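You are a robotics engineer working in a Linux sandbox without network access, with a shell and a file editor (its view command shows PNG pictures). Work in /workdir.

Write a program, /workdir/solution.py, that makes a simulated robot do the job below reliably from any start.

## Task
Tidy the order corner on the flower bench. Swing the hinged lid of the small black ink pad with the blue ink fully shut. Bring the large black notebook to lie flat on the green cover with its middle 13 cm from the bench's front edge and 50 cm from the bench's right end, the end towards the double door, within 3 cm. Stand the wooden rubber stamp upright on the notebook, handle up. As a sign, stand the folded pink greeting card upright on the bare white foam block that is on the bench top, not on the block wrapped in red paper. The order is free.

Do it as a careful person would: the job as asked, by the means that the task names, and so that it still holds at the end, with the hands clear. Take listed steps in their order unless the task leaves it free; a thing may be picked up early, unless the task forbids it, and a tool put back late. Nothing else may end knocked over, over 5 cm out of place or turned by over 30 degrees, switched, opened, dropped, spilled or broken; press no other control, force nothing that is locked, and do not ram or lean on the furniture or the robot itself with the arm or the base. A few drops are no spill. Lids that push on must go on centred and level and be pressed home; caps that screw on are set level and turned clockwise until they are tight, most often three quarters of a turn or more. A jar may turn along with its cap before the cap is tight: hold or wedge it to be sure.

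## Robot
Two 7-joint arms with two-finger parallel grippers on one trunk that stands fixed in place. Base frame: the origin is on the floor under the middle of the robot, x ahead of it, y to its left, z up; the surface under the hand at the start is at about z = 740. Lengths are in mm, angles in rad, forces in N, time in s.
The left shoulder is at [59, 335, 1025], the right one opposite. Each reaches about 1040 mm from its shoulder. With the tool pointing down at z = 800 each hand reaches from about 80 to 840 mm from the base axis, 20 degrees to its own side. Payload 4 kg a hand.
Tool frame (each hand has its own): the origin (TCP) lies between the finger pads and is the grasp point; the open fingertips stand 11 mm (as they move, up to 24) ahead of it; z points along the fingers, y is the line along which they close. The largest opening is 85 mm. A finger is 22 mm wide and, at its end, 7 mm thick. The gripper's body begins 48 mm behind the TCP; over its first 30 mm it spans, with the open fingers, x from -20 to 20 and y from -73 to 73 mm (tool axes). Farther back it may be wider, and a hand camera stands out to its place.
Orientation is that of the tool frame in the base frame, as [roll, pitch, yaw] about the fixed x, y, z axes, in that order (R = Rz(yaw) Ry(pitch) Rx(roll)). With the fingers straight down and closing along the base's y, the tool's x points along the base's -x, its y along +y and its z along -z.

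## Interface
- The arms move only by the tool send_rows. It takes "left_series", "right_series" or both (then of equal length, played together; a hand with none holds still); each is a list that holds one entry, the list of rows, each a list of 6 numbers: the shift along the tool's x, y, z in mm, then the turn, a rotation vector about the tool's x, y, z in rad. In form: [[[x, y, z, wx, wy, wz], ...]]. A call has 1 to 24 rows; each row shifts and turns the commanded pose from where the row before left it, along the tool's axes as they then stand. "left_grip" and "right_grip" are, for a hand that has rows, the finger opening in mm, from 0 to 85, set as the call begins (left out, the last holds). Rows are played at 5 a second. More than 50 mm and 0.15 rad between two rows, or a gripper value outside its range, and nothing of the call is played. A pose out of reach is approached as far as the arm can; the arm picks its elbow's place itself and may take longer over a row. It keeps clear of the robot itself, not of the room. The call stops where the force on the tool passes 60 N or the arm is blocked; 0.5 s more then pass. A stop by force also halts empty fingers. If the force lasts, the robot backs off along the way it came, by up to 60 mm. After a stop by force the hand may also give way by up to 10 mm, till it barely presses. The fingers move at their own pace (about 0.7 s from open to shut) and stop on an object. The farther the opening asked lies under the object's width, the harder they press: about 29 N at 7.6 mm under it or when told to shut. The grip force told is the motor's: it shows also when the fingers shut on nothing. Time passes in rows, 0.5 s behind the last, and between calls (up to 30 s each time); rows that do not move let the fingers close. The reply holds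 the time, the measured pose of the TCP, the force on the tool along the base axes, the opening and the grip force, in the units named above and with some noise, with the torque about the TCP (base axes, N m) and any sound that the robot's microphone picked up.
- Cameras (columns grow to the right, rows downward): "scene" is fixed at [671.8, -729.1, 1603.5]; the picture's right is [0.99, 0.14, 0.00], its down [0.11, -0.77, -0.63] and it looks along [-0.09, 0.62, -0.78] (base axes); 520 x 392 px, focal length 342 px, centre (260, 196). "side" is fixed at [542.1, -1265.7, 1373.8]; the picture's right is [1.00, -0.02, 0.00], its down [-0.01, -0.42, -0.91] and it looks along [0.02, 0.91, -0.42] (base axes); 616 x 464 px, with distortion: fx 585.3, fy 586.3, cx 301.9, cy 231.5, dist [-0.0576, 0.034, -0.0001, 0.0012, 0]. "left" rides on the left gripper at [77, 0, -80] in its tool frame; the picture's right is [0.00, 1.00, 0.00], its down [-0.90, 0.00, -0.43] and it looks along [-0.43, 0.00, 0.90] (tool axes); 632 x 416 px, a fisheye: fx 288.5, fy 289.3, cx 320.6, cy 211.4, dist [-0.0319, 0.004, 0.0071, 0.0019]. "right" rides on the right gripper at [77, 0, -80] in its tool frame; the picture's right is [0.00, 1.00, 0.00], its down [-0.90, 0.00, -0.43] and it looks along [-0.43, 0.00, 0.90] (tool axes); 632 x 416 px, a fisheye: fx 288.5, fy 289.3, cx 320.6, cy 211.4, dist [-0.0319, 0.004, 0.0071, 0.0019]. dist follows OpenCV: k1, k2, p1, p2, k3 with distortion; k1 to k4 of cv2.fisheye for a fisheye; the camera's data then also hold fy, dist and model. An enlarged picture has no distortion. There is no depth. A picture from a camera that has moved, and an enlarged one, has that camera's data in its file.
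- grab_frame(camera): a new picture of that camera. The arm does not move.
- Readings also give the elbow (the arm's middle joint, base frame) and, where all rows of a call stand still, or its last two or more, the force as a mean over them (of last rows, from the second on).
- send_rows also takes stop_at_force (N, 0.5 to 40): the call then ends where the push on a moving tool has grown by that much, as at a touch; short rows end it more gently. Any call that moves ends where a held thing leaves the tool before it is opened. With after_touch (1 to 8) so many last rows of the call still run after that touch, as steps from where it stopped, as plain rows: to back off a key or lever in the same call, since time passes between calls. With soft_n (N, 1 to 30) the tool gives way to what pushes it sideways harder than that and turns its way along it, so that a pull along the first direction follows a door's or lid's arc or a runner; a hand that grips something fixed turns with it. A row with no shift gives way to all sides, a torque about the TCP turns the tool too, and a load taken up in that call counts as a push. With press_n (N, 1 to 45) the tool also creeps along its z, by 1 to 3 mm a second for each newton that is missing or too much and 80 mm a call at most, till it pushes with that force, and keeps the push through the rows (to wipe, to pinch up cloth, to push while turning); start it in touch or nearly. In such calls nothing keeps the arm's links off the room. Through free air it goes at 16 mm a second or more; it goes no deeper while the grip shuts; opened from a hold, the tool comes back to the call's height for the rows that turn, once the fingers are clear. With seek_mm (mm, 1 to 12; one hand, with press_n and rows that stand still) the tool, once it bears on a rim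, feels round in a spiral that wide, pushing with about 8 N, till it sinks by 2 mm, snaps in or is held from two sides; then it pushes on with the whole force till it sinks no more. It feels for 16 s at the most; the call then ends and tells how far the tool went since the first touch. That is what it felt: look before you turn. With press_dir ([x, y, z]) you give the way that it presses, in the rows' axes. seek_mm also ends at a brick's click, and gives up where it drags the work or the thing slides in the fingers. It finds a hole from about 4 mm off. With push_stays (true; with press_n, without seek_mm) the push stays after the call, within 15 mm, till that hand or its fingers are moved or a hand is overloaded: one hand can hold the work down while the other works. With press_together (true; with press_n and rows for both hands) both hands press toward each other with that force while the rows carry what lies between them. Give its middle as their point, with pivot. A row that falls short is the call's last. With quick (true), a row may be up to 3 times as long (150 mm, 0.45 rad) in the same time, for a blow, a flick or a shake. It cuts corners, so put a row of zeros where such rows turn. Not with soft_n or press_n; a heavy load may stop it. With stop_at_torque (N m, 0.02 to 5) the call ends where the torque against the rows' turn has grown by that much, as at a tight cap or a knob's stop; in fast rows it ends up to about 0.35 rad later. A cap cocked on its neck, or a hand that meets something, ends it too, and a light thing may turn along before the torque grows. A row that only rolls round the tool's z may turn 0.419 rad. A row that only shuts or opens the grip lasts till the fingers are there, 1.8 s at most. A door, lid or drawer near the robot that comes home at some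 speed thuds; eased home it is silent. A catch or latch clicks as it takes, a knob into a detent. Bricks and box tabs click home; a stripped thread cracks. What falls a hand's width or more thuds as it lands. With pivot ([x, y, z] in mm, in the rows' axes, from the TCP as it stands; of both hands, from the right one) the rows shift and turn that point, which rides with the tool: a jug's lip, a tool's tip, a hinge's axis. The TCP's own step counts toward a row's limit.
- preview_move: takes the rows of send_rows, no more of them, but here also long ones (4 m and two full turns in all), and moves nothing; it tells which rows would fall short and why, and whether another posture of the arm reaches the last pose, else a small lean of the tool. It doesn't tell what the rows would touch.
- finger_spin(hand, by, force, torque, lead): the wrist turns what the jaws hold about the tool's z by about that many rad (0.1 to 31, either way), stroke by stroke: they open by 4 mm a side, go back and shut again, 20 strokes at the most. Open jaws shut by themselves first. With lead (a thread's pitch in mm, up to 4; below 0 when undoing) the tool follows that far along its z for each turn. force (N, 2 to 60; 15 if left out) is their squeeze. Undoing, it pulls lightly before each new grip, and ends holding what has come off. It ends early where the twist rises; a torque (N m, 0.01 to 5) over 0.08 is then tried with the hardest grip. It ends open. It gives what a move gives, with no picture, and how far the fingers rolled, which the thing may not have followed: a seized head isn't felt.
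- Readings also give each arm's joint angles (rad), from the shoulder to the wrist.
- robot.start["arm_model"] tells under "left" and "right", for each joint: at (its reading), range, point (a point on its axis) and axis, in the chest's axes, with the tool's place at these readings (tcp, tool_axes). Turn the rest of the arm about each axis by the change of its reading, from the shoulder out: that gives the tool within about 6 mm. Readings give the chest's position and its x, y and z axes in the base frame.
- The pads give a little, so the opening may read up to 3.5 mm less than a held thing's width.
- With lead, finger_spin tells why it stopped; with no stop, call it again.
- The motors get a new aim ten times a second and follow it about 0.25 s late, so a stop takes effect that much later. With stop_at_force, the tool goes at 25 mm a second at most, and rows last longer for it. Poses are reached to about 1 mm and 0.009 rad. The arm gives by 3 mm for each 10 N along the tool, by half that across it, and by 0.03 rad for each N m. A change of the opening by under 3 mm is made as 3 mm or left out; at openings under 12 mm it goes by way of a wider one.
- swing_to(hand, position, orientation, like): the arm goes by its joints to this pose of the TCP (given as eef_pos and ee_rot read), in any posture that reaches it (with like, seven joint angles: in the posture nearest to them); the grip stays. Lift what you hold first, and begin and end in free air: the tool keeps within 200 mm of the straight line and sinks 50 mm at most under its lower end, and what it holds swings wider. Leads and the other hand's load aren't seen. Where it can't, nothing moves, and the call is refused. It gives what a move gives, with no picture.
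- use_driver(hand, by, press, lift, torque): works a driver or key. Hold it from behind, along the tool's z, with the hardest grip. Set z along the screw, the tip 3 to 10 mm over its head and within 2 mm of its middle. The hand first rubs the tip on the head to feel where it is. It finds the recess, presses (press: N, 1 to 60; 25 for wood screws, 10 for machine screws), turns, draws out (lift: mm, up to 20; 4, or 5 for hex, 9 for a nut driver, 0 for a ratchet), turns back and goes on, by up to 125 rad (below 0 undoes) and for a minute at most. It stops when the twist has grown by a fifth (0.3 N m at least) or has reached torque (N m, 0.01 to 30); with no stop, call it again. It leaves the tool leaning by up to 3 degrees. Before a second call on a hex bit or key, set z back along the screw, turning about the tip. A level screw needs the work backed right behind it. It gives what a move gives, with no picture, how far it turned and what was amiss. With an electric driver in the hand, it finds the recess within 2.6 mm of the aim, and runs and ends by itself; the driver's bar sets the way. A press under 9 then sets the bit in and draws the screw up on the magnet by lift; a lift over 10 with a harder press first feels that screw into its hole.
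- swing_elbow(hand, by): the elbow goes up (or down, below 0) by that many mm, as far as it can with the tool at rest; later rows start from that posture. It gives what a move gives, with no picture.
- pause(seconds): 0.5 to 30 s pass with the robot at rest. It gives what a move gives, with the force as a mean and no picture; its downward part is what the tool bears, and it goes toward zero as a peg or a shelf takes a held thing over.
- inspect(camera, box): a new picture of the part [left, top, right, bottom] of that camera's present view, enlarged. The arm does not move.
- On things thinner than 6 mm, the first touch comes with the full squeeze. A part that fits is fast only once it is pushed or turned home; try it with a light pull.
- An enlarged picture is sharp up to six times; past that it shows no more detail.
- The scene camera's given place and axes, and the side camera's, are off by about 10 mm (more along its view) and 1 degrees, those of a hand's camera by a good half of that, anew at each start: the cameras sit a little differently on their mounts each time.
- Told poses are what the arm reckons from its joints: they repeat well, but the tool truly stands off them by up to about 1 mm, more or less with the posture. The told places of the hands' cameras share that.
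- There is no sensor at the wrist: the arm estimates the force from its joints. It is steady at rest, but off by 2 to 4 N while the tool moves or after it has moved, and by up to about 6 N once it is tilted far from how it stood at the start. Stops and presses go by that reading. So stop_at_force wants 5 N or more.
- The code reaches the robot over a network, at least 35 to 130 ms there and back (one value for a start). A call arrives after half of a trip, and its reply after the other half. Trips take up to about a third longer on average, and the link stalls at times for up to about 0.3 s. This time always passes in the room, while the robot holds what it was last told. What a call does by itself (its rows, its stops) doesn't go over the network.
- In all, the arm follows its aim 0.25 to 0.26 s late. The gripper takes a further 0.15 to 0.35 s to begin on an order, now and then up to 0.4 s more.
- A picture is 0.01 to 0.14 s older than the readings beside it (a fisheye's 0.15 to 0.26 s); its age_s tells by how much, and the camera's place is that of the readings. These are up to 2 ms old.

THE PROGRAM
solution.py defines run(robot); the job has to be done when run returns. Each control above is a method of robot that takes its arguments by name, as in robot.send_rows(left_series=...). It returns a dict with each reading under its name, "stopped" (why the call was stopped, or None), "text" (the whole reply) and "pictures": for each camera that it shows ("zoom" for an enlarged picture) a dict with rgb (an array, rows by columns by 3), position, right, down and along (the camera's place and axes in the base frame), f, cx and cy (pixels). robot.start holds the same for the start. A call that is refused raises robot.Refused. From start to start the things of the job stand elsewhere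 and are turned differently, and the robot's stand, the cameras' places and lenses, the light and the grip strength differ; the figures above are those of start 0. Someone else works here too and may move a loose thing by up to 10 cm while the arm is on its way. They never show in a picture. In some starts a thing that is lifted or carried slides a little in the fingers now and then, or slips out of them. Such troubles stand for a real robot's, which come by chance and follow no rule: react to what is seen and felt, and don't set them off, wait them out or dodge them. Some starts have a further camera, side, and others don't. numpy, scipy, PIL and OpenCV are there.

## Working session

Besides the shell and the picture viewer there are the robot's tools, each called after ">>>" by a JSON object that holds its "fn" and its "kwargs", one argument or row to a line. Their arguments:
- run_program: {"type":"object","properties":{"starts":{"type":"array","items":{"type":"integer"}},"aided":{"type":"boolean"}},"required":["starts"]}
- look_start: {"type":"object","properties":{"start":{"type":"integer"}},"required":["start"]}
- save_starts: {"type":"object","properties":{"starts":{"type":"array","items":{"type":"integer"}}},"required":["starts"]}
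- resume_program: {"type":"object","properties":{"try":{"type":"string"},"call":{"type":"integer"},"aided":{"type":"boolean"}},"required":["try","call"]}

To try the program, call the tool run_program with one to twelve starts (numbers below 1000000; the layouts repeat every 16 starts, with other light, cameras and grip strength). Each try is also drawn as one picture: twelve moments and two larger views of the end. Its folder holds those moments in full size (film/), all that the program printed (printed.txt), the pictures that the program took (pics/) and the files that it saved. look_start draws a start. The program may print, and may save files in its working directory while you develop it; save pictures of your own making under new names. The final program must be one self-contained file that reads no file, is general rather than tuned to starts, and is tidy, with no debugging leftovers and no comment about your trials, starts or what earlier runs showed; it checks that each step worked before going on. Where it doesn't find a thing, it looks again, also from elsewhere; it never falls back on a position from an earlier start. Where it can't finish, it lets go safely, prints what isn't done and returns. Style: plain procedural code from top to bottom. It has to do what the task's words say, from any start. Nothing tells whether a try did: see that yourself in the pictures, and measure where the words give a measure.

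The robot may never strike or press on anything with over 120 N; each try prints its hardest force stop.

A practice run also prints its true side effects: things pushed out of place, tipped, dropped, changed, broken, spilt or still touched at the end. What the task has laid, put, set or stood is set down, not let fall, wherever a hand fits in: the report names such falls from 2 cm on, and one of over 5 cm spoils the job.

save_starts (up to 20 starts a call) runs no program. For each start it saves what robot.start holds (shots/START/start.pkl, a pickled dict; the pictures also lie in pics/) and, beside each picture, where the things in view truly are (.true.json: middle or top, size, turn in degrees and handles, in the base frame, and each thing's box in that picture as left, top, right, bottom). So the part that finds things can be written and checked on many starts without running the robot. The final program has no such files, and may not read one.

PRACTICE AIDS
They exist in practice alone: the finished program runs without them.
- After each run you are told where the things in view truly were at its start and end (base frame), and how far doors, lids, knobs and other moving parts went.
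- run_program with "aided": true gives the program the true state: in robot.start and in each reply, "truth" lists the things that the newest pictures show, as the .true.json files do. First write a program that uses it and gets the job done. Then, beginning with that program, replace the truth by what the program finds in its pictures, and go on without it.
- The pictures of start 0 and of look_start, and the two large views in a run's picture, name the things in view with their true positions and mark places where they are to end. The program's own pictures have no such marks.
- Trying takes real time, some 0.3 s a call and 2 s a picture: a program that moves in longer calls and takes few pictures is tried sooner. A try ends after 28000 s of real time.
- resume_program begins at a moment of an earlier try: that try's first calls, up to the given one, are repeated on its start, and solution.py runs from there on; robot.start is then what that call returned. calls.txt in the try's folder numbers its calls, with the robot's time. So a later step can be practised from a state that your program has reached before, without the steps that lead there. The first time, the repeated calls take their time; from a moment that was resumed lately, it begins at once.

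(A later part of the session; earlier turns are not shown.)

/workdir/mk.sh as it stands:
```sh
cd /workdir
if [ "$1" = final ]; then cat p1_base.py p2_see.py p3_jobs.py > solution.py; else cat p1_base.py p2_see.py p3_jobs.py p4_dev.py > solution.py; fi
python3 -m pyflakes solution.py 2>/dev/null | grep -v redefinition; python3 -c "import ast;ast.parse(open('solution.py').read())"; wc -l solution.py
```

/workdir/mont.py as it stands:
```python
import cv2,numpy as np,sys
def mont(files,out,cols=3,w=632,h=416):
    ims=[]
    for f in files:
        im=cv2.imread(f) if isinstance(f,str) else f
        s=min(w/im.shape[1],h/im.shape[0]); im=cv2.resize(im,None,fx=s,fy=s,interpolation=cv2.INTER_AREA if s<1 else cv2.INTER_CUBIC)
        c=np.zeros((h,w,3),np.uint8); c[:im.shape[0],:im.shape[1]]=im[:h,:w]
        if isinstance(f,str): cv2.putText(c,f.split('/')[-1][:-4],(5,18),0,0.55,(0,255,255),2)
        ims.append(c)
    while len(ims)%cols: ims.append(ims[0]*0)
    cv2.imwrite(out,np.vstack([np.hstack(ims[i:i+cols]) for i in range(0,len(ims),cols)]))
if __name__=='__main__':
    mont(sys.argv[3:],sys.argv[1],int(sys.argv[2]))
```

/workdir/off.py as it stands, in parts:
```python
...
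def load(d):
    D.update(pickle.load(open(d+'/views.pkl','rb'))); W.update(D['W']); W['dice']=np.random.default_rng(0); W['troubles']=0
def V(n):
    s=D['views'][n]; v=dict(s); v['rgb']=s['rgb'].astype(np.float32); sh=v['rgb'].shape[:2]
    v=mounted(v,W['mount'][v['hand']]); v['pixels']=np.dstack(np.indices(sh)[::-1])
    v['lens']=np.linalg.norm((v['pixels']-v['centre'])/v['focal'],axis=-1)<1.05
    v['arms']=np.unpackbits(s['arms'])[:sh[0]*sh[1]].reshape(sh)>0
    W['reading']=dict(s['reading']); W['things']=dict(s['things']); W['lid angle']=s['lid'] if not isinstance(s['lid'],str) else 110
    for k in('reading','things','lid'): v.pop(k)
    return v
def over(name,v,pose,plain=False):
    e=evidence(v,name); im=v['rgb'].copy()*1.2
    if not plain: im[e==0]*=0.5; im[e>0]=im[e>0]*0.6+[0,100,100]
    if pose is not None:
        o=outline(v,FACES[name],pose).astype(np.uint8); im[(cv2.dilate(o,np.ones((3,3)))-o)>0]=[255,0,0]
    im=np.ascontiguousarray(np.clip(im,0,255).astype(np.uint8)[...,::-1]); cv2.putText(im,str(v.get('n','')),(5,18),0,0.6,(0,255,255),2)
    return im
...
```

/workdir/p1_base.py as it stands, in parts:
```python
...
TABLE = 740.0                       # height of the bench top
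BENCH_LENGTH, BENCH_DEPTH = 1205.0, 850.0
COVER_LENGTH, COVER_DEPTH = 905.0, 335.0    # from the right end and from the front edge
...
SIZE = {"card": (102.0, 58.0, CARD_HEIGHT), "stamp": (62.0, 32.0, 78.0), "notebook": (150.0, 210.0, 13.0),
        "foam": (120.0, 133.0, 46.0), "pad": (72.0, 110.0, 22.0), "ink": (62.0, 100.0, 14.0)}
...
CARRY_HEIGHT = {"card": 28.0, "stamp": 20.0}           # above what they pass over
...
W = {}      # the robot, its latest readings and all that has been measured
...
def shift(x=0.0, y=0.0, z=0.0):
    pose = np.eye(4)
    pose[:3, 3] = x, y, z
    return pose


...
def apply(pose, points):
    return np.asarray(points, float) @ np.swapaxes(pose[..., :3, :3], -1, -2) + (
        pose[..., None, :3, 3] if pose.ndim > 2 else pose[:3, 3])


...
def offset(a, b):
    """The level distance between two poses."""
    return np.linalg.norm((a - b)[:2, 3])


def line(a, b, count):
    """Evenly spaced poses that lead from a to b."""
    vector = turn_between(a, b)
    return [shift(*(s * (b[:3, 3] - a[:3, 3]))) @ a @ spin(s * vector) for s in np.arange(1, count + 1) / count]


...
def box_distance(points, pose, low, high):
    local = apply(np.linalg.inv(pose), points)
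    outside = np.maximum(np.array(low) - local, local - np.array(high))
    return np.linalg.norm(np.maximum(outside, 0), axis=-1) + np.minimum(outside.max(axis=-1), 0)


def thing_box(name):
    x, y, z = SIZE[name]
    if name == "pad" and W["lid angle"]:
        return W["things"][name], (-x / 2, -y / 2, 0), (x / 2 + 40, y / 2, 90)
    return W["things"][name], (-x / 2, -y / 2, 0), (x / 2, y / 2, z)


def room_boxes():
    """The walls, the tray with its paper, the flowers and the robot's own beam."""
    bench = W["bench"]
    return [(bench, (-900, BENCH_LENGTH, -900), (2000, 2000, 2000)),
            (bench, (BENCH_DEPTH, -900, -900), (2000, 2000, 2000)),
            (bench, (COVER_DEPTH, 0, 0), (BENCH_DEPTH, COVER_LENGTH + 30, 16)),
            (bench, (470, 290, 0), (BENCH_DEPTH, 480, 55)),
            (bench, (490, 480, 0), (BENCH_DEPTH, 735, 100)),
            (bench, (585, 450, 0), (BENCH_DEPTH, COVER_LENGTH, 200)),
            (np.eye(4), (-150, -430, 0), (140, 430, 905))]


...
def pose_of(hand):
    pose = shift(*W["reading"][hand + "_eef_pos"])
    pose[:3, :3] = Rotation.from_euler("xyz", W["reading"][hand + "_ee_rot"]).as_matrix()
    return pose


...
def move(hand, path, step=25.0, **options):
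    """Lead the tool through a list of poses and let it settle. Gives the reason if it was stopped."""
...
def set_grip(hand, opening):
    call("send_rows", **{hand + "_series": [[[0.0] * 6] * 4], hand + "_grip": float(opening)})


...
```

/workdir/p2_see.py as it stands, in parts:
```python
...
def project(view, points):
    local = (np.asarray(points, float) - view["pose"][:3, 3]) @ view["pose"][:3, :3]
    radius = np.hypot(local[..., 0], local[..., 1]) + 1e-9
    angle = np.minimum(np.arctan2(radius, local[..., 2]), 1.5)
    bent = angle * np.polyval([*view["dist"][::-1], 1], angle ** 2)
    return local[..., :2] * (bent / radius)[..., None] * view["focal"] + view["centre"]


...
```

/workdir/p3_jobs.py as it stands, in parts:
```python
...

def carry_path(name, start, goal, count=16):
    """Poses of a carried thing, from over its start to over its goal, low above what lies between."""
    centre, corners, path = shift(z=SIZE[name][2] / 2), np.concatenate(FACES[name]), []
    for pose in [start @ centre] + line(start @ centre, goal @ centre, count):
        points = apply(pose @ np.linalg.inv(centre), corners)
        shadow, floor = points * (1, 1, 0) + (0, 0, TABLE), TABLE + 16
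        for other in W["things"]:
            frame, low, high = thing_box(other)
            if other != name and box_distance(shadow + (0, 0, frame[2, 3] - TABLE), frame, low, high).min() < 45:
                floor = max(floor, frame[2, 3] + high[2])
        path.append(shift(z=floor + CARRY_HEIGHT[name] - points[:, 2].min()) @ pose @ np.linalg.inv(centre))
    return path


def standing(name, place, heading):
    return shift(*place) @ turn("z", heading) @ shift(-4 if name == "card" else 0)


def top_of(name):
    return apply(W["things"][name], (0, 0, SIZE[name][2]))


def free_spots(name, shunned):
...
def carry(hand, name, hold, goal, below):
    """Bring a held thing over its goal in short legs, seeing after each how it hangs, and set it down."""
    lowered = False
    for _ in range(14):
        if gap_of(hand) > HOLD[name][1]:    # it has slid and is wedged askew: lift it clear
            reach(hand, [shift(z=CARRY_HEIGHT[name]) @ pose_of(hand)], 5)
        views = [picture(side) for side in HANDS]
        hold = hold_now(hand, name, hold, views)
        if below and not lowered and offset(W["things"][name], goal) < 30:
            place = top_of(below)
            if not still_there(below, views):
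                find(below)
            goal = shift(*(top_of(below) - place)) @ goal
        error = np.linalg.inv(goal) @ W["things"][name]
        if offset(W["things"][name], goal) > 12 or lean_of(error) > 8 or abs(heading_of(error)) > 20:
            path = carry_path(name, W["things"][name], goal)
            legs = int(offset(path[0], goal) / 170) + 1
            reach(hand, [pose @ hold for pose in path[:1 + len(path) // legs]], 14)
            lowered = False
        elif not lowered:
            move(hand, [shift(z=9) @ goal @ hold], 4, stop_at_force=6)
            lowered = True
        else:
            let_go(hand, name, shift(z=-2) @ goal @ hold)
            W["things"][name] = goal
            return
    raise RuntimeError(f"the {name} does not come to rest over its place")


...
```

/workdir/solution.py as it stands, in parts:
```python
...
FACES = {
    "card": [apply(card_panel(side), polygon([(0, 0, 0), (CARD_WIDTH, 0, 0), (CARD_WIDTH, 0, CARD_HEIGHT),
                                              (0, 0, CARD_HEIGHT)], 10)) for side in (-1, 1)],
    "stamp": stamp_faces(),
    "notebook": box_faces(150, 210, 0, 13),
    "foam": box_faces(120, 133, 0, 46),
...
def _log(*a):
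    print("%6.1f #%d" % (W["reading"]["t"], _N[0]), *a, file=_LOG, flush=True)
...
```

```bash
cd /workdir; grep -v "TRUE \(foam\|note\|pad\|lid\|stamp\)" runs/012_start101/trace.txt | sed -e 's/  */ /g' | cut -c1-170 | head -30; python3 off.py runs/012_start101 v/a.png card:0 card:1 card:3
```

```text
 160.2 #1 TRUE card [717.0, 418.0, 820.0, -164.0, 23.0] 
 162.3 #2 TRUE card [735.0, 395.0, 837.0, -169.0, 5.0] 
 162.3 #2 send_rows left 8 {} [726.2, 380.7, 931.0] F [-0.7, -1.1, -2.3] gap 1.3 
 162.3 #4 hold_now card [0, 1] 0.99 (732.4 402.6 772.9 h-154 l4) slid [-19.5 -0.3 32. ] 4.5deg 
 168.0 #5 TRUE card [858.0, 316.0, 878.0, 167.0, 1.0] 
 168.0 #5 send_rows left 22 {} [837.7, 304.5, 970.0] F [-1.3, -0.3, -2.3] gap 1.3 
 168.0 #7 hold_now card [2, 3] 0.99 (866.2 326.4 810.4 h-178 l1) slid [-0. -0.7 4. ] 0.7deg 
 168.0 #7 still_there foam [2, 3] True [1.0, 1.0] (860.5 327.3 740.0 h127 l0) 
 170.4 #8 TRUE card [857.0, 318.0, 862.0, 166.0, 1.0] 
 170.4 #8 send_rows left 6 {'stop_at_force': 6} [837.4, 305.6, 954.5] F [-1.0, -0.3, -1.8] gap 1.3 
 170.4 #10 hold_now card [4, 5] 0.99 (863.0 329.1 793.5 h-179 l1) slid [-0.5 0.3 1. ] 0.9deg 
 172.7 #11 TRUE card [859.0, 317.0, 854.0, 167.0, 0.0] 
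 172.7 #11 send_rows left 6 {'stop_at_force': 6} [837.8, 305.1, 945.8] F [-0.7, -1.3, 0.0] gap 1.3 
 174.5 #12 TRUE card [859.0, 317.0, 860.0, 167.0, 0.0] 
 174.5 #12 send_rows left 4 {'left_grip': 24.0} [837.8, 304.9, 944.9] F [-0.9, -0.7, -1.6] gap 23.9 
 177.2 #13 send_rows left 11 {} [800.1, 292.4, 1015.0] F [-1.1, -1.5, -3.2] gap 23.9 
 178.4 #14 send_rows left 3 {} [800.6, 293.3, 1014.9] F [-1.4, -1.3, -3.2] gap 23.9 
 178.4 #14 attempt first -> None 
 182.9 #17 travel left to [728.8, 327.8, 951.0] q [-0.61, 0.89, -1.16, 1.55, 1.35, 0.84, -0.94] cost 3.6 of 65 
 182.9 #18 still_there foam [6] True [1.0] (859.5 325.3 740.0 h127 l0) 
 186.0 #20 travel left to [732.7, 327.8, 1048.5] q [-0.63, 0.86, -1.37, 1.38, 1.25, 1.08, -0.77] cost 3.2 of 58 
 186.0 #21 still_there card [7] True [1.0] (868.5 328.4 786.0 h-177 l0) 
 186.0 #21 attempt stand_card -> True 
card:0 0.99
card:1 0.99
card:3 0.99
```

View /workdir/v/a.png

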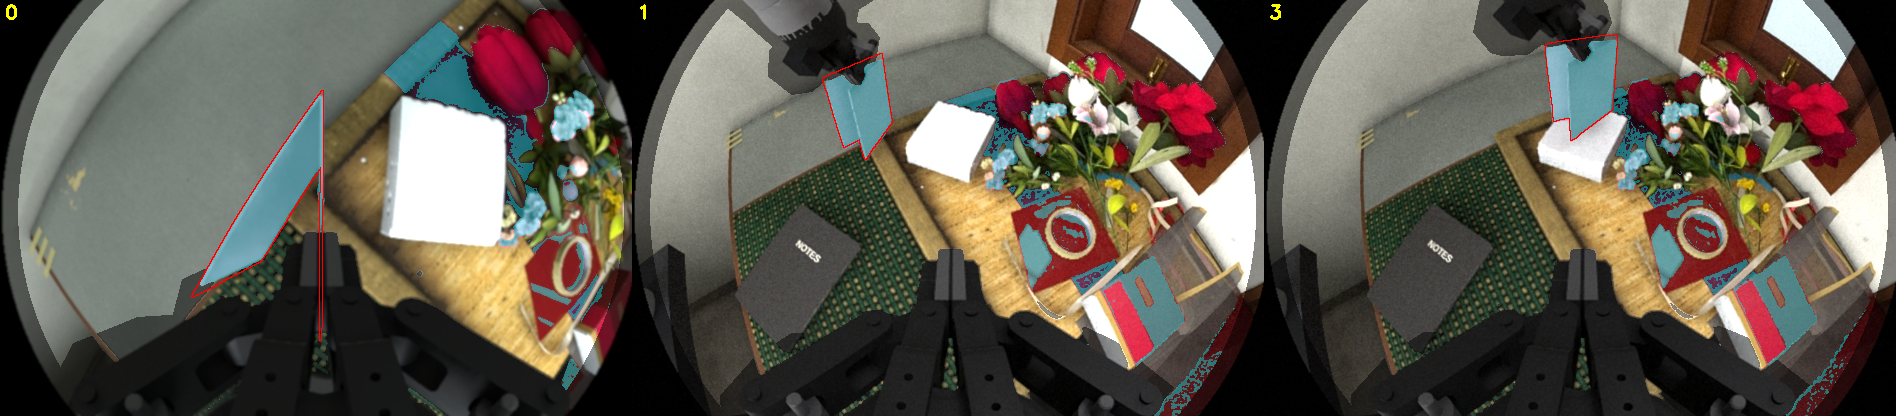

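```bash
cd /workdir; python3 - <<'E'
def sub(s,old,new):
    assert s.count(old)==1,(s.count(old),old); return s.replace(old,new)
s=open('p3_jobs.py').read()
s=sub(s,s[s.index('def carry_path('):s.index('def standing(')],'''def carry_path(name, start, goal, count=16):
    """Poses of a carried thing, from over its start to over its goal, low above what lies between."""
    boxes = [tray_box()] + [thing_box(other) for other in W["things"] if other != name]
    centre, corners, path = shift(z=SIZE[name][2] / 2), np.concatenate(FACES[name]), []
    for pose in [start @ centre] + line(start @ centre, goal @ centre, count):
        points = apply(pose @ np.linalg.inv(centre), corners)
        floor = max([TABLE] + [frame[2, 3] + high[2] for frame, low, high in boxes
                               if box_distance(points * (1, 1, 0) + (0, 0, frame[2, 3]), frame, low, high).min() < 40])
        path.append(shift(z=floor + CARRY_HEIGHT[name] - points[:, 2].min()) @ pose @ np.linalg.inv(centre))
    return path


def next_leg(path):
    """The first part of a carrying path: short, and ending before a step up onto something high."""
    leg = path[:1 + len(path) // (int(offset(path[0], path[-1]) / 170) + 1)]
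    for i in range(1, len(leg)):
        if leg[i][2, 3] - leg[i - 1][2, 3] > 20 and offset(leg[0], leg[i - 1]) > 40:
            return leg[:i]
    return leg


''')
s=sub(s,'''            path = carry_path(name, W["things"][name], goal)
            legs = int(offset(path[0], goal) / 170) + 1
            reach(hand, [pose @ hold for pose in path[:1 + len(path) // legs]], 14)
''','''            reach(hand, [pose @ hold for pose in next_leg(carry_path(name, W["things"][name], goal))], 12)
''')
open('p3_jobs.py','w').write(s)
s=open('p1_base.py').read()
s=sub(s,'''def room_boxes():''','''def tray_box():
    return W["bench"], (COVER_DEPTH, 0, 0), (BENCH_DEPTH, COVER_LENGTH + 30, 16)


def room_boxes():''')
s=sub(s,'''            (bench, (COVER_DEPTH, 0, 0), (BENCH_DEPTH, COVER_LENGTH + 30, 16)),
''','''            tray_box(),
''')
open('p1_base.py','w').write(s)
E
cat > p5_drop.py <<'E'

# practice harness: let go of each thing once, somewhere on its way
_reach = reach; _DROP = {}
def reach(hand, path, step=25.0, **options):
    name = W.get("held")
    if name and step == 12 and len(path) > 1:
        if name not in _DROP:
            rng = np.random.default_rng(int(abs(W["bench"][0, 3] * 1e4)) + len(name)); _DROP[name] = [rng.uniform(20, 330 if name == "card" else 250), rng]
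        d = _DROP[name]
        if d[0] is not None:
            for i in range(1, len(path)):
                d[0] -= offset(path[i - 1], path[i])
                if d[0] < 0:
                    d[0] = None; _reach(hand, path[:i], step); _log("PRACTICE DROP", name)
                    set_grip(hand, 9 if name == "card" else 40)
                    side = pose_of(hand)[:3, 1] * d[1].choice([-1, 1]) * (1, 1, 0)
                    move(hand, [shift(*(side * (50 if name == "card" else 62))) @ pose_of(hand)], 25)
                    move(hand, [shift(z=40) @ pose_of(hand)], 25); set_grip(hand, 0)
                    raise RuntimeError("practice drop")
    _reach(hand, path, step, **options)
E
sh mk.sh; cat p5_drop.py >> solution.py
```

```text
1342 solution.py
```

>>> {"fn": "run_program", "kwargs": {
  "starts": [101,103,104,106,107,111],
  "aided": true
}}

```text
start 101: the program ran to its end; ended at 525 s after 297 calls; force stops 0; side effects: none; picture: runs/013_start101/film.png
truly, at the start (base frame, mm): ink pad lid middle [636.0, -210.0, 788.0], turned to 110.2 degrees (shut 0.0, open 150.0); notebook middle [505.0, 233.0, 746.0], turned -60.0 degrees; green bench cover top [512.0, -24.0, 740.0], turned -90.0 degrees; rubber stamp middle [434.0, -191.0, 779.0], turned 65.0 degrees; greeting card middle [516.0, 567.0, 814.0], turned -124.0 degrees; foam block middle [859.0, 326.0, 763.0], turned -54.0 degrees; ink pad middle [580.0, -210.0, 747.0], turned 0.0 degrees; black paper offcut middle [807.0, -147.0, 744.0], its own corners [[733.0, -90.0, 756.0], [750.0, -205.0, 751.0], [875.0, -229.0, 741.0], [869.0, -65.0, 740.0]], 100% lying open; tool drawer middle [575.0, -148.0, 617.0], slid to 0.0 (shut 0.0, open 300.0); short maroon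 offcut middle [836.0, -159.0, 742.0], its own corners [[795.0, -131.0, 742.0], [780.0, -206.0, 748.0], [891.0, -234.0, 741.0], [878.0, -65.0, 740.0]], 100% lying open; gold wrapping sheet middle [787.0, -323.0, 747.0], its own corners [[699.0, -251.0, 750.0], [715.0, -412.0, 740.0], [874.0, -398.0, 740.0], [860.0, -234.0, 740.0]], 100% lying open
truly, at the end (base frame, mm): ink pad lid middle [579.0, -210.0, 760.0], turned to -0.0 degrees (shut 0.0, open 150.0); notebook middle [505.0, 25.0, 746.0], turned -45.0 degrees; green bench cover top [512.0, -24.0, 740.0], turned -90.0 degrees; rubber stamp middle [508.0, 26.0, 792.0], turned 146.0 degrees; greeting card middle [868.0, 321.0, 860.0], turned -132.0 degrees; foam block middle [859.0, 326.0, 763.0], turned -54.0 degrees; ink pad middle [580.0, -210.0, 747.0], turned 0.0 degrees
truly, parts that move: ink pad lid turns from 0 (shut) to 150 (open) degrees: 110.2 at the start, -0 to 110.2 on the way, -0 at the end; tool drawer slides from 0 (shut) to 300 (open) mm: 0 at the start, 0 to 0 on the way, 0 at the end; ribbon drawer slides from 0 (shut) to 300 (open) mm: 0 at the start, 0 to 0 on the way, 0 at the end
stand_card: practice drop
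stand_stamp: practice drop
All done.
t=525 calls=297 pictures=99

start 103: the program ran to its end; ended at 940 s after 495 calls; force stops 0; side effects: stamp tipped; picture: runs/013_start103/film.png
truly, at the start (base frame, mm): ink pad lid middle [586.0, -260.0, 788.0], turned to 110.2 degrees (shut 0.0, open 150.0); notebook middle [536.0, 139.0, 746.0], turned -60.0 degrees; green bench cover top [462.0, -74.0, 740.0], turned -90.0 degrees; rubber stamp middle [516.0, -481.0, 779.0], turned 51.0 degrees; greeting card middle [501.0, 558.0, 814.0], turned -60.0 degrees; foam block middle [809.0, 276.0, 763.0], turned -54.0 degrees; ink pad middle [530.0, -260.0, 747.0], turned 0.0 degrees; gold wrapping sheet middle [737.0, -373.0, 747.0], its own corners [[649.0, -301.0, 750.0], [665.0, -462.0, 740.0], [824.0, -448.0, 740.0], [810.0, -284.0, 740.0]], 100% lying open; black paper offcut middle [757.0, -197.0, 744.0], its own corners [[683.0, -140.0, 756.0], [700.0, -255.0, 751.0], [825.0, -279.0, 741.0], [819.0, -115.0, 740.0]], 100% lying open; short maroon offcut middle [786.0, -209.0, 742.0], its own corners [[745.0, -181.0, 742.0], [730.0, -256.0, 748.0], [841.0, -284.0, 741.0], [828.0, -115.0, 740.0]], 100% lying open
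truly, at the end (base frame, mm): ink pad lid middle [529.0, -260.0, 760.0], turned to -0.0 degrees (shut 0.0, open 150.0); notebook middle [461.0, -25.0, 746.0], turned -57.0 degrees; green bench cover top [462.0, -74.0, 740.0], turned -90.0 degrees; rubber stamp middle [528.0, -367.0, 756.0], turned 60.0 degrees; greeting card middle [816.0, 266.0, 860.0], turned -136.0 degrees; foam block middle [809.0, 276.0, 763.0], turned -54.0 degrees; ink pad middle [530.0, -260.0, 747.0], turned 0.0 degrees
truly, parts that move: ink pad lid turns from 0 (shut) to 150 (open) degrees: 110.2 at the start, -0 to 110.2 on the way, -0 at the end; tool drawer slides from 0 (shut) to 300 (open) mm: 0 at the start, 0 to 0 on the way, 0 at the end; ribbon drawer slides from 0 (shut) to 300 (open) mm: 0 at the start, 0 to 0 on the way, 0 at the end
stand_card: practice drop
stand_stamp: practice drop
stand_stamp: the stamp is not where it was
stand_stamp: the stamp is not where it was
stand_stamp: the stamp is not where it was
stand_stamp: the stamp is not where it was
stand_stamp: the stamp is not where it was
stand_stamp: the stamp is not where it was
stand_stamp: the stamp is not where it was
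stand_stamp: no hand can get at the stamp
stand_stamp: no hand can get at the stamp
stand_stamp: no hand can get at the stamp
stand_stamp: no hand can get at the stamp
stand_stamp: no hand can get at the stamp
stand_stamp: no hand can get at the stamp
stand_stamp: no hand can get at the stamp
Not done: stand the stamp on the notebook
t=940 calls=495 pictures=130

start 104: the program ran to its end; ended at 1100 s after 594 calls; force stops 0; side effects: stamp tipped; picture: runs/013_start104/film.png
truly, at the start (base frame, mm): ink pad lid middle [636.0, -310.0, 788.0], turned to 110.2 degrees (shut 0.0, open 150.0); notebook middle [532.0, 135.0, 746.0], turned -60.0 degrees; green bench cover top [512.0, -124.0, 740.0], turned -90.0 degrees; rubber stamp middle [434.0, -259.0, 779.0], turned -112.0 degrees; greeting card middle [468.0, 384.0, 814.0], turned 103.0 degrees; foam block middle [859.0, 226.0, 763.0], turned -54.0 degrees; ink pad middle [580.0, -310.0, 747.0], turned 0.0 degrees; tool drawer middle [575.0, -248.0, 617.0], slid to 0.0 (shut 0.0, open 300.0); black paper offcut middle [807.0, -247.0, 744.0], its own corners [[733.0, -190.0, 756.0], [750.0, -305.0, 751.0], [875.0, -329.0, 741.0], [869.0, -165.0, 740.0]], 100% lying open; gold wrapping sheet middle [787.0, -423.0, 747.0], its own corners [[699.0, -351.0, 750.0], [715.0, -512.0, 740.0], [874.0, -498.0, 740.0], [860.0, -334.0, 740.0]], 100% lying open
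truly, at the end (base frame, mm): ink pad lid middle [578.0, -310.0, 760.0], turned to -0.0 degrees (shut 0.0, open 150.0); notebook middle [511.0, -76.0, 746.0], turned -45.0 degrees; green bench cover top [512.0, -124.0, 740.0], turned -90.0 degrees; rubber stamp middle [547.0, -166.0, 762.0], turned -104.0 degrees; greeting card middle [848.0, 223.0, 860.0], turned 119.0 degrees; foam block middle [860.0, 226.0, 763.0], turned -54.0 degrees; ink pad middle [579.0, -310.0, 747.0], turned 0.0 degrees
truly, parts that move: ink pad lid turns from 0 (shut) to 150 (open) degrees: 110.2 at the start, -0 to 110.2 on the way, -0 at the end; tool drawer slides from 0 (shut) to 300 (open) mm: 0 at the start, 0 to 0 on the way, 0 at the end; ribbon drawer slides from 0 (shut) to 300 (open) mm: 0 at the start, 0 to 0 on the way, 0 at the end
stand_card: practice drop
stand_stamp: practice drop
stand_stamp: the stamp is not where it was
stand_stamp: the stamp is not where it was
stand_stamp: the stamp is not where it was
stand_stamp: the stamp is not where it was
stand_stamp: the stamp is not where it was
stand_stamp: the stamp is not where it was
stand_stamp: the stamp is not where it was
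stand_stamp: the stamp is not where it was
stand_stamp: the stamp is not where it was
stand_stamp: the stamp is not where it was
stand_stamp: the stamp is not where it was
stand_stamp: the stamp is not where it was
stand_stamp: the stamp is not where it was
stand_stamp: the stamp is not where it was
Not done: stand the stamp on the notebook
t=1100 calls=594 pictures=178

start 106: the program ran to its end; ended at 1288 s after 663 calls; force stops 0; side effects: stamp tipped; picture: runs/013_start106/film.png
truly, at the start (base frame, mm): ink pad lid middle [636.0, -260.0, 788.0], turned to 110.2 degrees (shut 0.0, open 150.0); notebook middle [475.0, 61.0, 746.0], turned -60.0 degrees; green bench cover top [512.0, -74.0, 740.0], turned -90.0 degrees; rubber stamp middle [424.0, -213.0, 779.0], turned -156.0 degrees; greeting card middle [558.0, 470.0, 814.0], turned 115.0 degrees; foam block middle [859.0, 276.0, 763.0], turned -54.0 degrees; ink pad middle [580.0, -260.0, 747.0], turned 0.0 degrees; tool drawer middle [575.0, -198.0, 617.0], slid to 0.0 (shut 0.0, open 300.0); gold wrapping sheet middle [787.0, -373.0, 747.0], its own corners [[699.0, -301.0, 750.0], [715.0, -462.0, 740.0], [874.0, -448.0, 740.0], [860.0, -284.0, 740.0]], 100% lying open
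truly, at the end (base frame, mm): ink pad lid middle [579.0, -260.0, 760.0], turned to -0.0 degrees (shut 0.0, open 150.0); notebook middle [514.0, -25.0, 746.0], turned -62.0 degrees; green bench cover top [512.0, -74.0, 740.0], turned -90.0 degrees; rubber stamp middle [552.0, -97.0, 762.0], turned -149.0 degrees; greeting card middle [861.0, 274.0, 860.0], turned -167.0 degrees; foam block middle [859.0, 276.0, 763.0], turned -54.0 degrees; bright blossom spray middle [935.0, 169.0, 766.0], turned -90.0 degrees; ribbon drawer middle [575.0, 345.0, 617.0], slid to 0.0 (shut 0.0, open 300.0); rosebud spray middle [999.0, 102.0, 785.0], turned -95.0 degrees; red wrapping square middle [926.0, 26.0, 740.0], its own corners [[871.0, 106.0, 740.0], [820.0, -23.0, 740.0], [992.0, -63.0, 740.0], [1023.0, 83.0, 740.0]], 100% lying open; narrow tape roll middle [936.0, 21.0, 747.0], turned -90.0 degrees; free end of the tape middle [941.0, 20.0, 747.0], its own corners [[898.0, 42.0, 741.0], [898.0, 42.0, 752.0], [894.0, 8.0, 753.0], [894.0, 8.0, 741.0]], 34% lying open; light leafy bush middle [992.0, 150.0, 766.0], turned -89.0 degrees; lily stem middle [1011.0, 71.0, 818.0], turned -93.0 degrees; pale blossom spray middle [1014.0, 117.0, 783.0], turned -102.0 degrees; ink pad middle [579.0, -260.0, 747.0], turned 0.0 degrees
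truly, parts that move: ink pad lid turns from 0 (shut) to 150 (open) degrees: 110.2 at the start, -0 to 110.2 on the way, -0 at the end; tool drawer slides from 0 (shut) to 300 (open) mm: 0 at the start, 0 to 0 on the way, 0 at the end; ribbon drawer slides from 0 (shut) to 300 (open) mm: 0 at the start, 0 to 0 on the way, 0 at the end
stand_card: practice drop
stand_card: the card is not where it was
stand_card: the left hand was stopped: stopped in row 7 (left hand): the held thing left the tool; the commanded pose is now the measured one
stand_stamp: practice drop
stand_stamp: the stamp is not where it was
stand_stamp: the stamp is not where it was
stand_stamp: the stamp is not where it was
stand_stamp: the stamp is not where it was
stand_stamp: the stamp is not where it was
stand_stamp: the stamp is not where it was
stand_stamp: the stamp is not where it was
stand_stamp: the stamp is not where it was
stand_stamp: the stamp is not where it was
stand_stamp: the stamp is not where it was
stand_stamp: no hand can get at the stamp
stand_stamp: the stamp is not where it was
stand_stamp: no clear way for the left hand
stand_stamp: no clear way for the left hand
<lambda>: no clear way for the left hand
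Not done: stand the stamp on the notebook
t=1288 calls=663 pictures=186

start 107: the program ran to its end; ended at 1035 s after 570 calls; force stops 0; side effects: none; picture: runs/013_start107/film.png
truly, at the start (base frame, mm): ink pad lid middle [636.0, -260.0, 788.0], turned to 110.2 degrees (shut 0.0, open 150.0); notebook middle [524.0, 85.0, 746.0], turned -60.0 degrees; green bench cover top [512.0, -74.0, 740.0], turned -90.0 degrees; rubber stamp middle [540.0, -472.0, 779.0], turned 22.0 degrees; greeting card middle [430.0, 353.0, 814.0], turned -103.0 degrees; foam block middle [859.0, 276.0, 763.0], turned -54.0 degrees; ink pad middle [580.0, -260.0, 747.0], turned 0.0 degrees; tool drawer middle [575.0, -198.0, 617.0], slid to 0.0 (shut 0.0, open 300.0); gold wrapping sheet middle [787.0, -373.0, 747.0], its own corners [[699.0, -301.0, 750.0], [715.0, -462.0, 740.0], [874.0, -448.0, 740.0], [860.0, -284.0, 740.0]], 100% lying open; black paper offcut middle [807.0, -197.0, 744.0], its own corners [[733.0, -140.0, 756.0], [750.0, -255.0, 751.0], [875.0, -279.0, 741.0], [869.0, -115.0, 740.0]], 100% lying open
truly, at the end (base frame, mm): ink pad lid middle [582.0, -259.0, 760.0], turned to -0.0 degrees (shut 0.0, open 150.0); notebook middle [512.0, -26.0, 746.0], turned -43.0 degrees; green bench cover top [512.0, -74.0, 740.0], turned -90.0 degrees; rubber stamp middle [513.0, -29.0, 792.0], turned 178.0 degrees; greeting card middle [854.0, 267.0, 860.0], turned 157.0 degrees; foam block middle [859.0, 276.0, 763.0], turned -53.0 degrees; ink pad middle [582.0, -259.0, 747.0], turned -1.0 degrees
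truly, parts that move: ink pad lid turns from 0 (shut) to 150 (open) degrees: 110.2 at the start, -0 to 110.2 on the way, -0 at the end; tool drawer slides from 0 (shut) to 300 (open) mm: 0 at the start, 0 to 0 on the way, 0 at the end; ribbon drawer slides from 0 (shut) to 300 (open) mm: 0 at the start, 0 to 0 on the way, 0 at the end
stand_card: practice drop
stand_stamp: practice drop
stand_stamp: the stamp is not where it was
stand_stamp: the stamp is not where it was
stand_stamp: the stamp is not where it was
stand_stamp: the stamp is not where it was
stand_stamp: the stamp is not where it was
All done.
t=1035 calls=570 pictures=180

start 111: the program ran to its end; ended at 1110 s after 591 calls; force stops 0; side effects: stamp tipped; picture: runs/013_start111/film.png
truly, at the start (base frame, mm): ink pad lid middle [636.0, -310.0, 788.0], turned to 110.2 degrees (shut 0.0, open 150.0); notebook middle [553.0, 106.0, 746.0], turned -60.0 degrees; green bench cover top [512.0, -124.0, 740.0], turned -90.0 degrees; rubber stamp middle [550.0, -439.0, 779.0], turned -156.0 degrees; greeting card middle [432.0, 324.0, 814.0], turned -62.0 degrees; foam block middle [859.0, 226.0, 763.0], turned -54.0 degrees; ink pad middle [580.0, -310.0, 747.0], turned 0.0 degrees
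truly, at the end (base frame, mm): ink pad lid middle [579.0, -310.0, 760.0], turned to -0.0 degrees (shut 0.0, open 150.0); notebook middle [512.0, -72.0, 746.0], turned -57.0 degrees; green bench cover top [512.0, -124.0, 740.0], turned -90.0 degrees; rubber stamp middle [566.0, -251.0, 770.0], turned -136.0 degrees; greeting card middle [857.0, 216.0, 860.0], turned 164.0 degrees; foam block middle [859.0, 226.0, 763.0], turned -54.0 degrees; ink pad middle [580.0, -310.0, 747.0], turned 0.0 degrees
truly, parts that move: ink pad lid turns from 0 (shut) to 150 (open) degrees: 110.2 at the start, -0 to 110.2 on the way, -0 at the end; tool drawer slides from 0 (shut) to 300 (open) mm: 0 at the start, 0 to 0 on the way, 0 at the end; ribbon drawer slides from 0 (shut) to 300 (open) mm: 0 at the start, 0 to 0 on the way, 0 at the end
stand_card: practice drop
stand_stamp: practice drop
stand_stamp: the stamp is not where it was
stand_stamp: no hand can get at the stamp
stand_stamp: no hand can get at the stamp
stand_stamp: no hand can get at the stamp
stand_stamp: no hand can get at the stamp
stand_stamp: no hand can get at the stamp
stand_stamp: no hand can get at the stamp
stand_stamp: no hand can get at the stamp
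stand_stamp: no hand can get at the stamp
stand_stamp: no hand can get at the stamp
stand_stamp: no hand can get at the stamp
stand_stamp: no hand can get at the stamp
stand_stamp: no hand can get at the stamp
stand_stamp: no hand can get at the stamp
Not done: stand the stamp on the notebook
t=1110 calls=591 pictures=167
```

```bash
cd /workdir; for s in 103 104 106 107 111; do echo == $s; sed -n '/PRACTICE DROP stamp/,$p' runs/013_start$s/trace.txt | grep "stamp\|TROUBLE" | grep -v "attempt\|plan_tr\|rests1" | sed -e 's/  */ /g' -e 's/still_there stamp/st/' -e 's/get_ready stamp/GR/'| cut -d' ' -f4- | cut -c1-110 | sed -n 2,12p; done
```

```text
== 103
TRUE stamp [509.0, -424.0, 779.0, 56.0, 0.0] 
TRUE stamp [465.0, -395.0, 756.0, 55.0, 89.0] 
st [74] False [0.0] (516.3 -485.7 752.6 h53 l1) 
GR left hold [ 0. 0. 54.] z [-0.17 -0.3 -0.94] x [ 0.47 0.81 -0.34] goal (461.7 -27.3 753.0 h91 l0) 
st [76] False [0.85] (681.6 12.4 740.0 h101 l0) 
!!!! TROUBLE the stamp is not where it was like 0.99
st [78] True [0.97] (679.6 13.4 740.0 h90 l0) 
GR left hold [ 0. 0. 54.] z [-0. -0.34 -0.94] x [ 0. 0.94 -0.34] goal (460.7 -27.3 753.0 h80 l0) 
st [79] True [0.95] (679.6 13.9 740.0 h91 l0) 
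st [80] True [0.97] (679.1 17.9 740.0 h90 l0) 
st [81] False [0.94] (679.1 17.9 740.0 h90 l0) 
== 104
TRUE stamp [478.0, -157.0, 792.0, -104.0, 0.0] 
TRUE stamp [547.0, -166.0, 762.0, -104.0, 104.0] 
st [78] False [0.0] (474.5 -168.9 769.7 h76 l1) 
detect stamp [78, 79] rests2 0.60 (512.8 -153.3 756.0 h73 l90) 
detect stamp [79, 80] rests2 0.53 (512.6 -170.1 775.6 h179 l108) [1.5s]
detect stamp [80, 81] rests2 0.42 (573.9 -174.7 775.6 h-30 l108) [2.1s]
detect stamp [82, 83] rests2 0.00 None 
detect stamp [84, 85] rests2 0.58 (510.0 -187.4 756.0 h100 l90) [3.0s]
detect stamp [86, 87] rests2 0.85 (505.2 -174.7 756.0 h78 l90) 
GR right hold [ 0. 12. 65.] z [-0. -0.94 -0.34] x [ 0. -0.34 0.94] goal (514.0 -77.4 753.0 h48 l0) [1.5s]
st [88] True [0.88] (507.3 -157.1 756.0 h77 l90) 
== 106
TRUE stamp [511.0, -35.0, 792.0, -145.0, 0.0] 
TRUE stamp [552.0, -97.0, 762.0, -149.0, 104.0] 
st [116] False [0.0] (469.4 -120.5 768.2 h-149 l1) 
GR left hold [ 0. 0. 54.] z [-0.3 -0.17 -0.94] x [ 0.81 0.47 -0.34] goal (514.9 -27.0 753.0 h85 l0) [1.7s]
st [118] False [0.88] (732.7 155.0 740.0 h95 l0) 
!!!! TROUBLE the stamp is not where it was like 0.59
st [120] False [0.87] (732.7 155.0 740.0 h95 l0) 
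detect stamp [120, 121] rests2 0.47 (563.3 -108.8 775.6 h81 l108) 
detect stamp [121, 122] rests2 0.90 (713.1 -178.5 775.6 h111 l108) 
GR right hold [ 0. 0. 54.] z [ 0. 0. -1.] x [-0. -1. -0.] goal (514.9 -27.0 753.0 h-98 l0) [3.9s]
st [123] False [0.66] (720.2 -184.8 740.0 h-108 l0) 
== 107
TRUE stamp [440.0, -371.0, 763.0, -151.0, 107.0] 
st [76] False [0.0] (533.3 -388.7 757.0 h25 l2) 
detect stamp [76, 77] rests2 0.72 (472.1 -355.7 775.6 h27 l108) [1.7s]
detect stamp [77, 78] rests2 0.94 (471.6 -353.6 775.6 h29 l108) [1.7s]
GR right hold [-12. 0. 56.] z [0.91 0. 0.42] x [ 0.42 0. -0.91] goal (524.3 -380.7 775.6 h30 l108) [2.1s]
st [79] False [0.58] (471.6 -353.6 775.6 h29 l108) 
!!!! TROUBLE the stamp is not where it was like 0.60
st [81] False [0.61] (471.6 -353.6 775.6 h29 l108) 
detect stamp [81, 82] rests2 0.80 (471.8 -355.3 775.6 h27 l108) 
GR right hold [-12. 0. 56.] z [0.91 0. 0.42] x [ 0.42 0. -0.91] goal (524.3 -380.7 775.6 h30 l108) [2.7s]
st [83] False [0.59] (471.8 -355.3 775.6 h27 l108) 
== 111
TRUE stamp [527.0, -218.0, 779.0, -140.0, 0.0] 
TRUE stamp [566.0, -251.0, 770.0, -136.0, 63.0] 
st [119] False [0.0] (538.2 -324.3 779.8 h29 l1) 
detect stamp [119, 120] rests2 0.65 (546.3 -241.2 797.6 h144 l108) 
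detect stamp [120, 121] rests2 0.68 (592.6 -276.2 775.6 h-44 l108) [2.6s]
detect stamp [121, 122] rests2 0.74 (541.0 -223.1 756.0 h58 l90) [2.8s]
GR left hold [ 0. 0. 54.] z [-0. -0. -1.] x [ 0.87 0.5 -0. ] goal (511.7 -77.7 753.0 h78 l0) [2.7s]
st [125] False [0.98] (731.9 266.1 740.0 h88 l0) 
!!!! TROUBLE the stamp is not where it was like 0.99
st [127] False [0.97] (731.9 266.1 740.0 h88 l0) 
detect stamp [127, 128] rests2 0.71 (588.7 -295.3 778.0 h-165 l90) [1.5s]
```

```bash
cd /workdir; cat > t3.py <<'E'
from off import *
ims=[]
for d,ns in (('103',(74,75)),('104',(78,79)),('106',(116,117)),('107',(76,79)),('111',(119,120))):
    load('runs/013_start'+d)
    for n in ns:
        v=V(n); c={'103':(465,-395,756),'104':(547,-166,762),'106':(552,-97,762),'107':(440,-371,763),'111':(566,-251,770)}[d]
        u=np.clip(project(v,np.array(c,float)).astype(int),[70,70],[560,345]); sl=np.s_[u[1]-70:u[1]+70,u[0]-70:u[0]+70]
        for plain in (True,False):
            ims.append(cv2.resize(over('stamp',v,None,plain)[sl],None,fx=1.6,fy=1.6))
mont(ims,'v/a.png',8)
E
python3 t3.py
```

```text
(no output)
```

View /workdir/v/a.png

```text
read_image /workdir/v/a.png failed: ret.returncode=1, ret.stderr=b'convert: the picture is 5056x1248 pixels; each side may be at most 4096\n'
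```

```bash
cd /workdir; cat mont.py; python3 - <<'E'
s=open('/workdir/t3.py').read().replace("mont(ims,'v/a.png',8)","ims+=[ims[0]*0]*(-len(ims)%8); cv2.imwrite('v/a.png',np.vstack([np.hstack(ims[i:i+8]) for i in range(0,len(ims),8)]))")
open('/workdir/t3.py','w').write(s)
E
python3 t3.py
```

```text
import cv2,numpy as np,sys
def mont(files,out,cols=3,w=632,h=416):
    ims=[]
    for f in files:
        im=cv2.imread(f) if isinstance(f,str) else f
        s=min(w/im.shape[1],h/im.shape[0]); im=cv2.resize(im,None,fx=s,fy=s,interpolation=cv2.INTER_AREA if s<1 else cv2.INTER_CUBIC)
        c=np.zeros((h,w,3),np.uint8); c[:im.shape[0],:im.shape[1]]=im[:h,:w]
        if isinstance(f,str): cv2.putText(c,f.split('/')[-1][:-4],(5,18),0,0.55,(0,255,255),2)
        ims.append(c)
    while len(ims)%cols: ims.append(ims[0]*0)
    cv2.imwrite(out,np.vstack([np.hstack(ims[i:i+cols]) for i in range(0,len(ims),cols)]))
if __name__=='__main__':
    mont(sys.argv[3:],sys.argv[1],int(sys.argv[2]))
```

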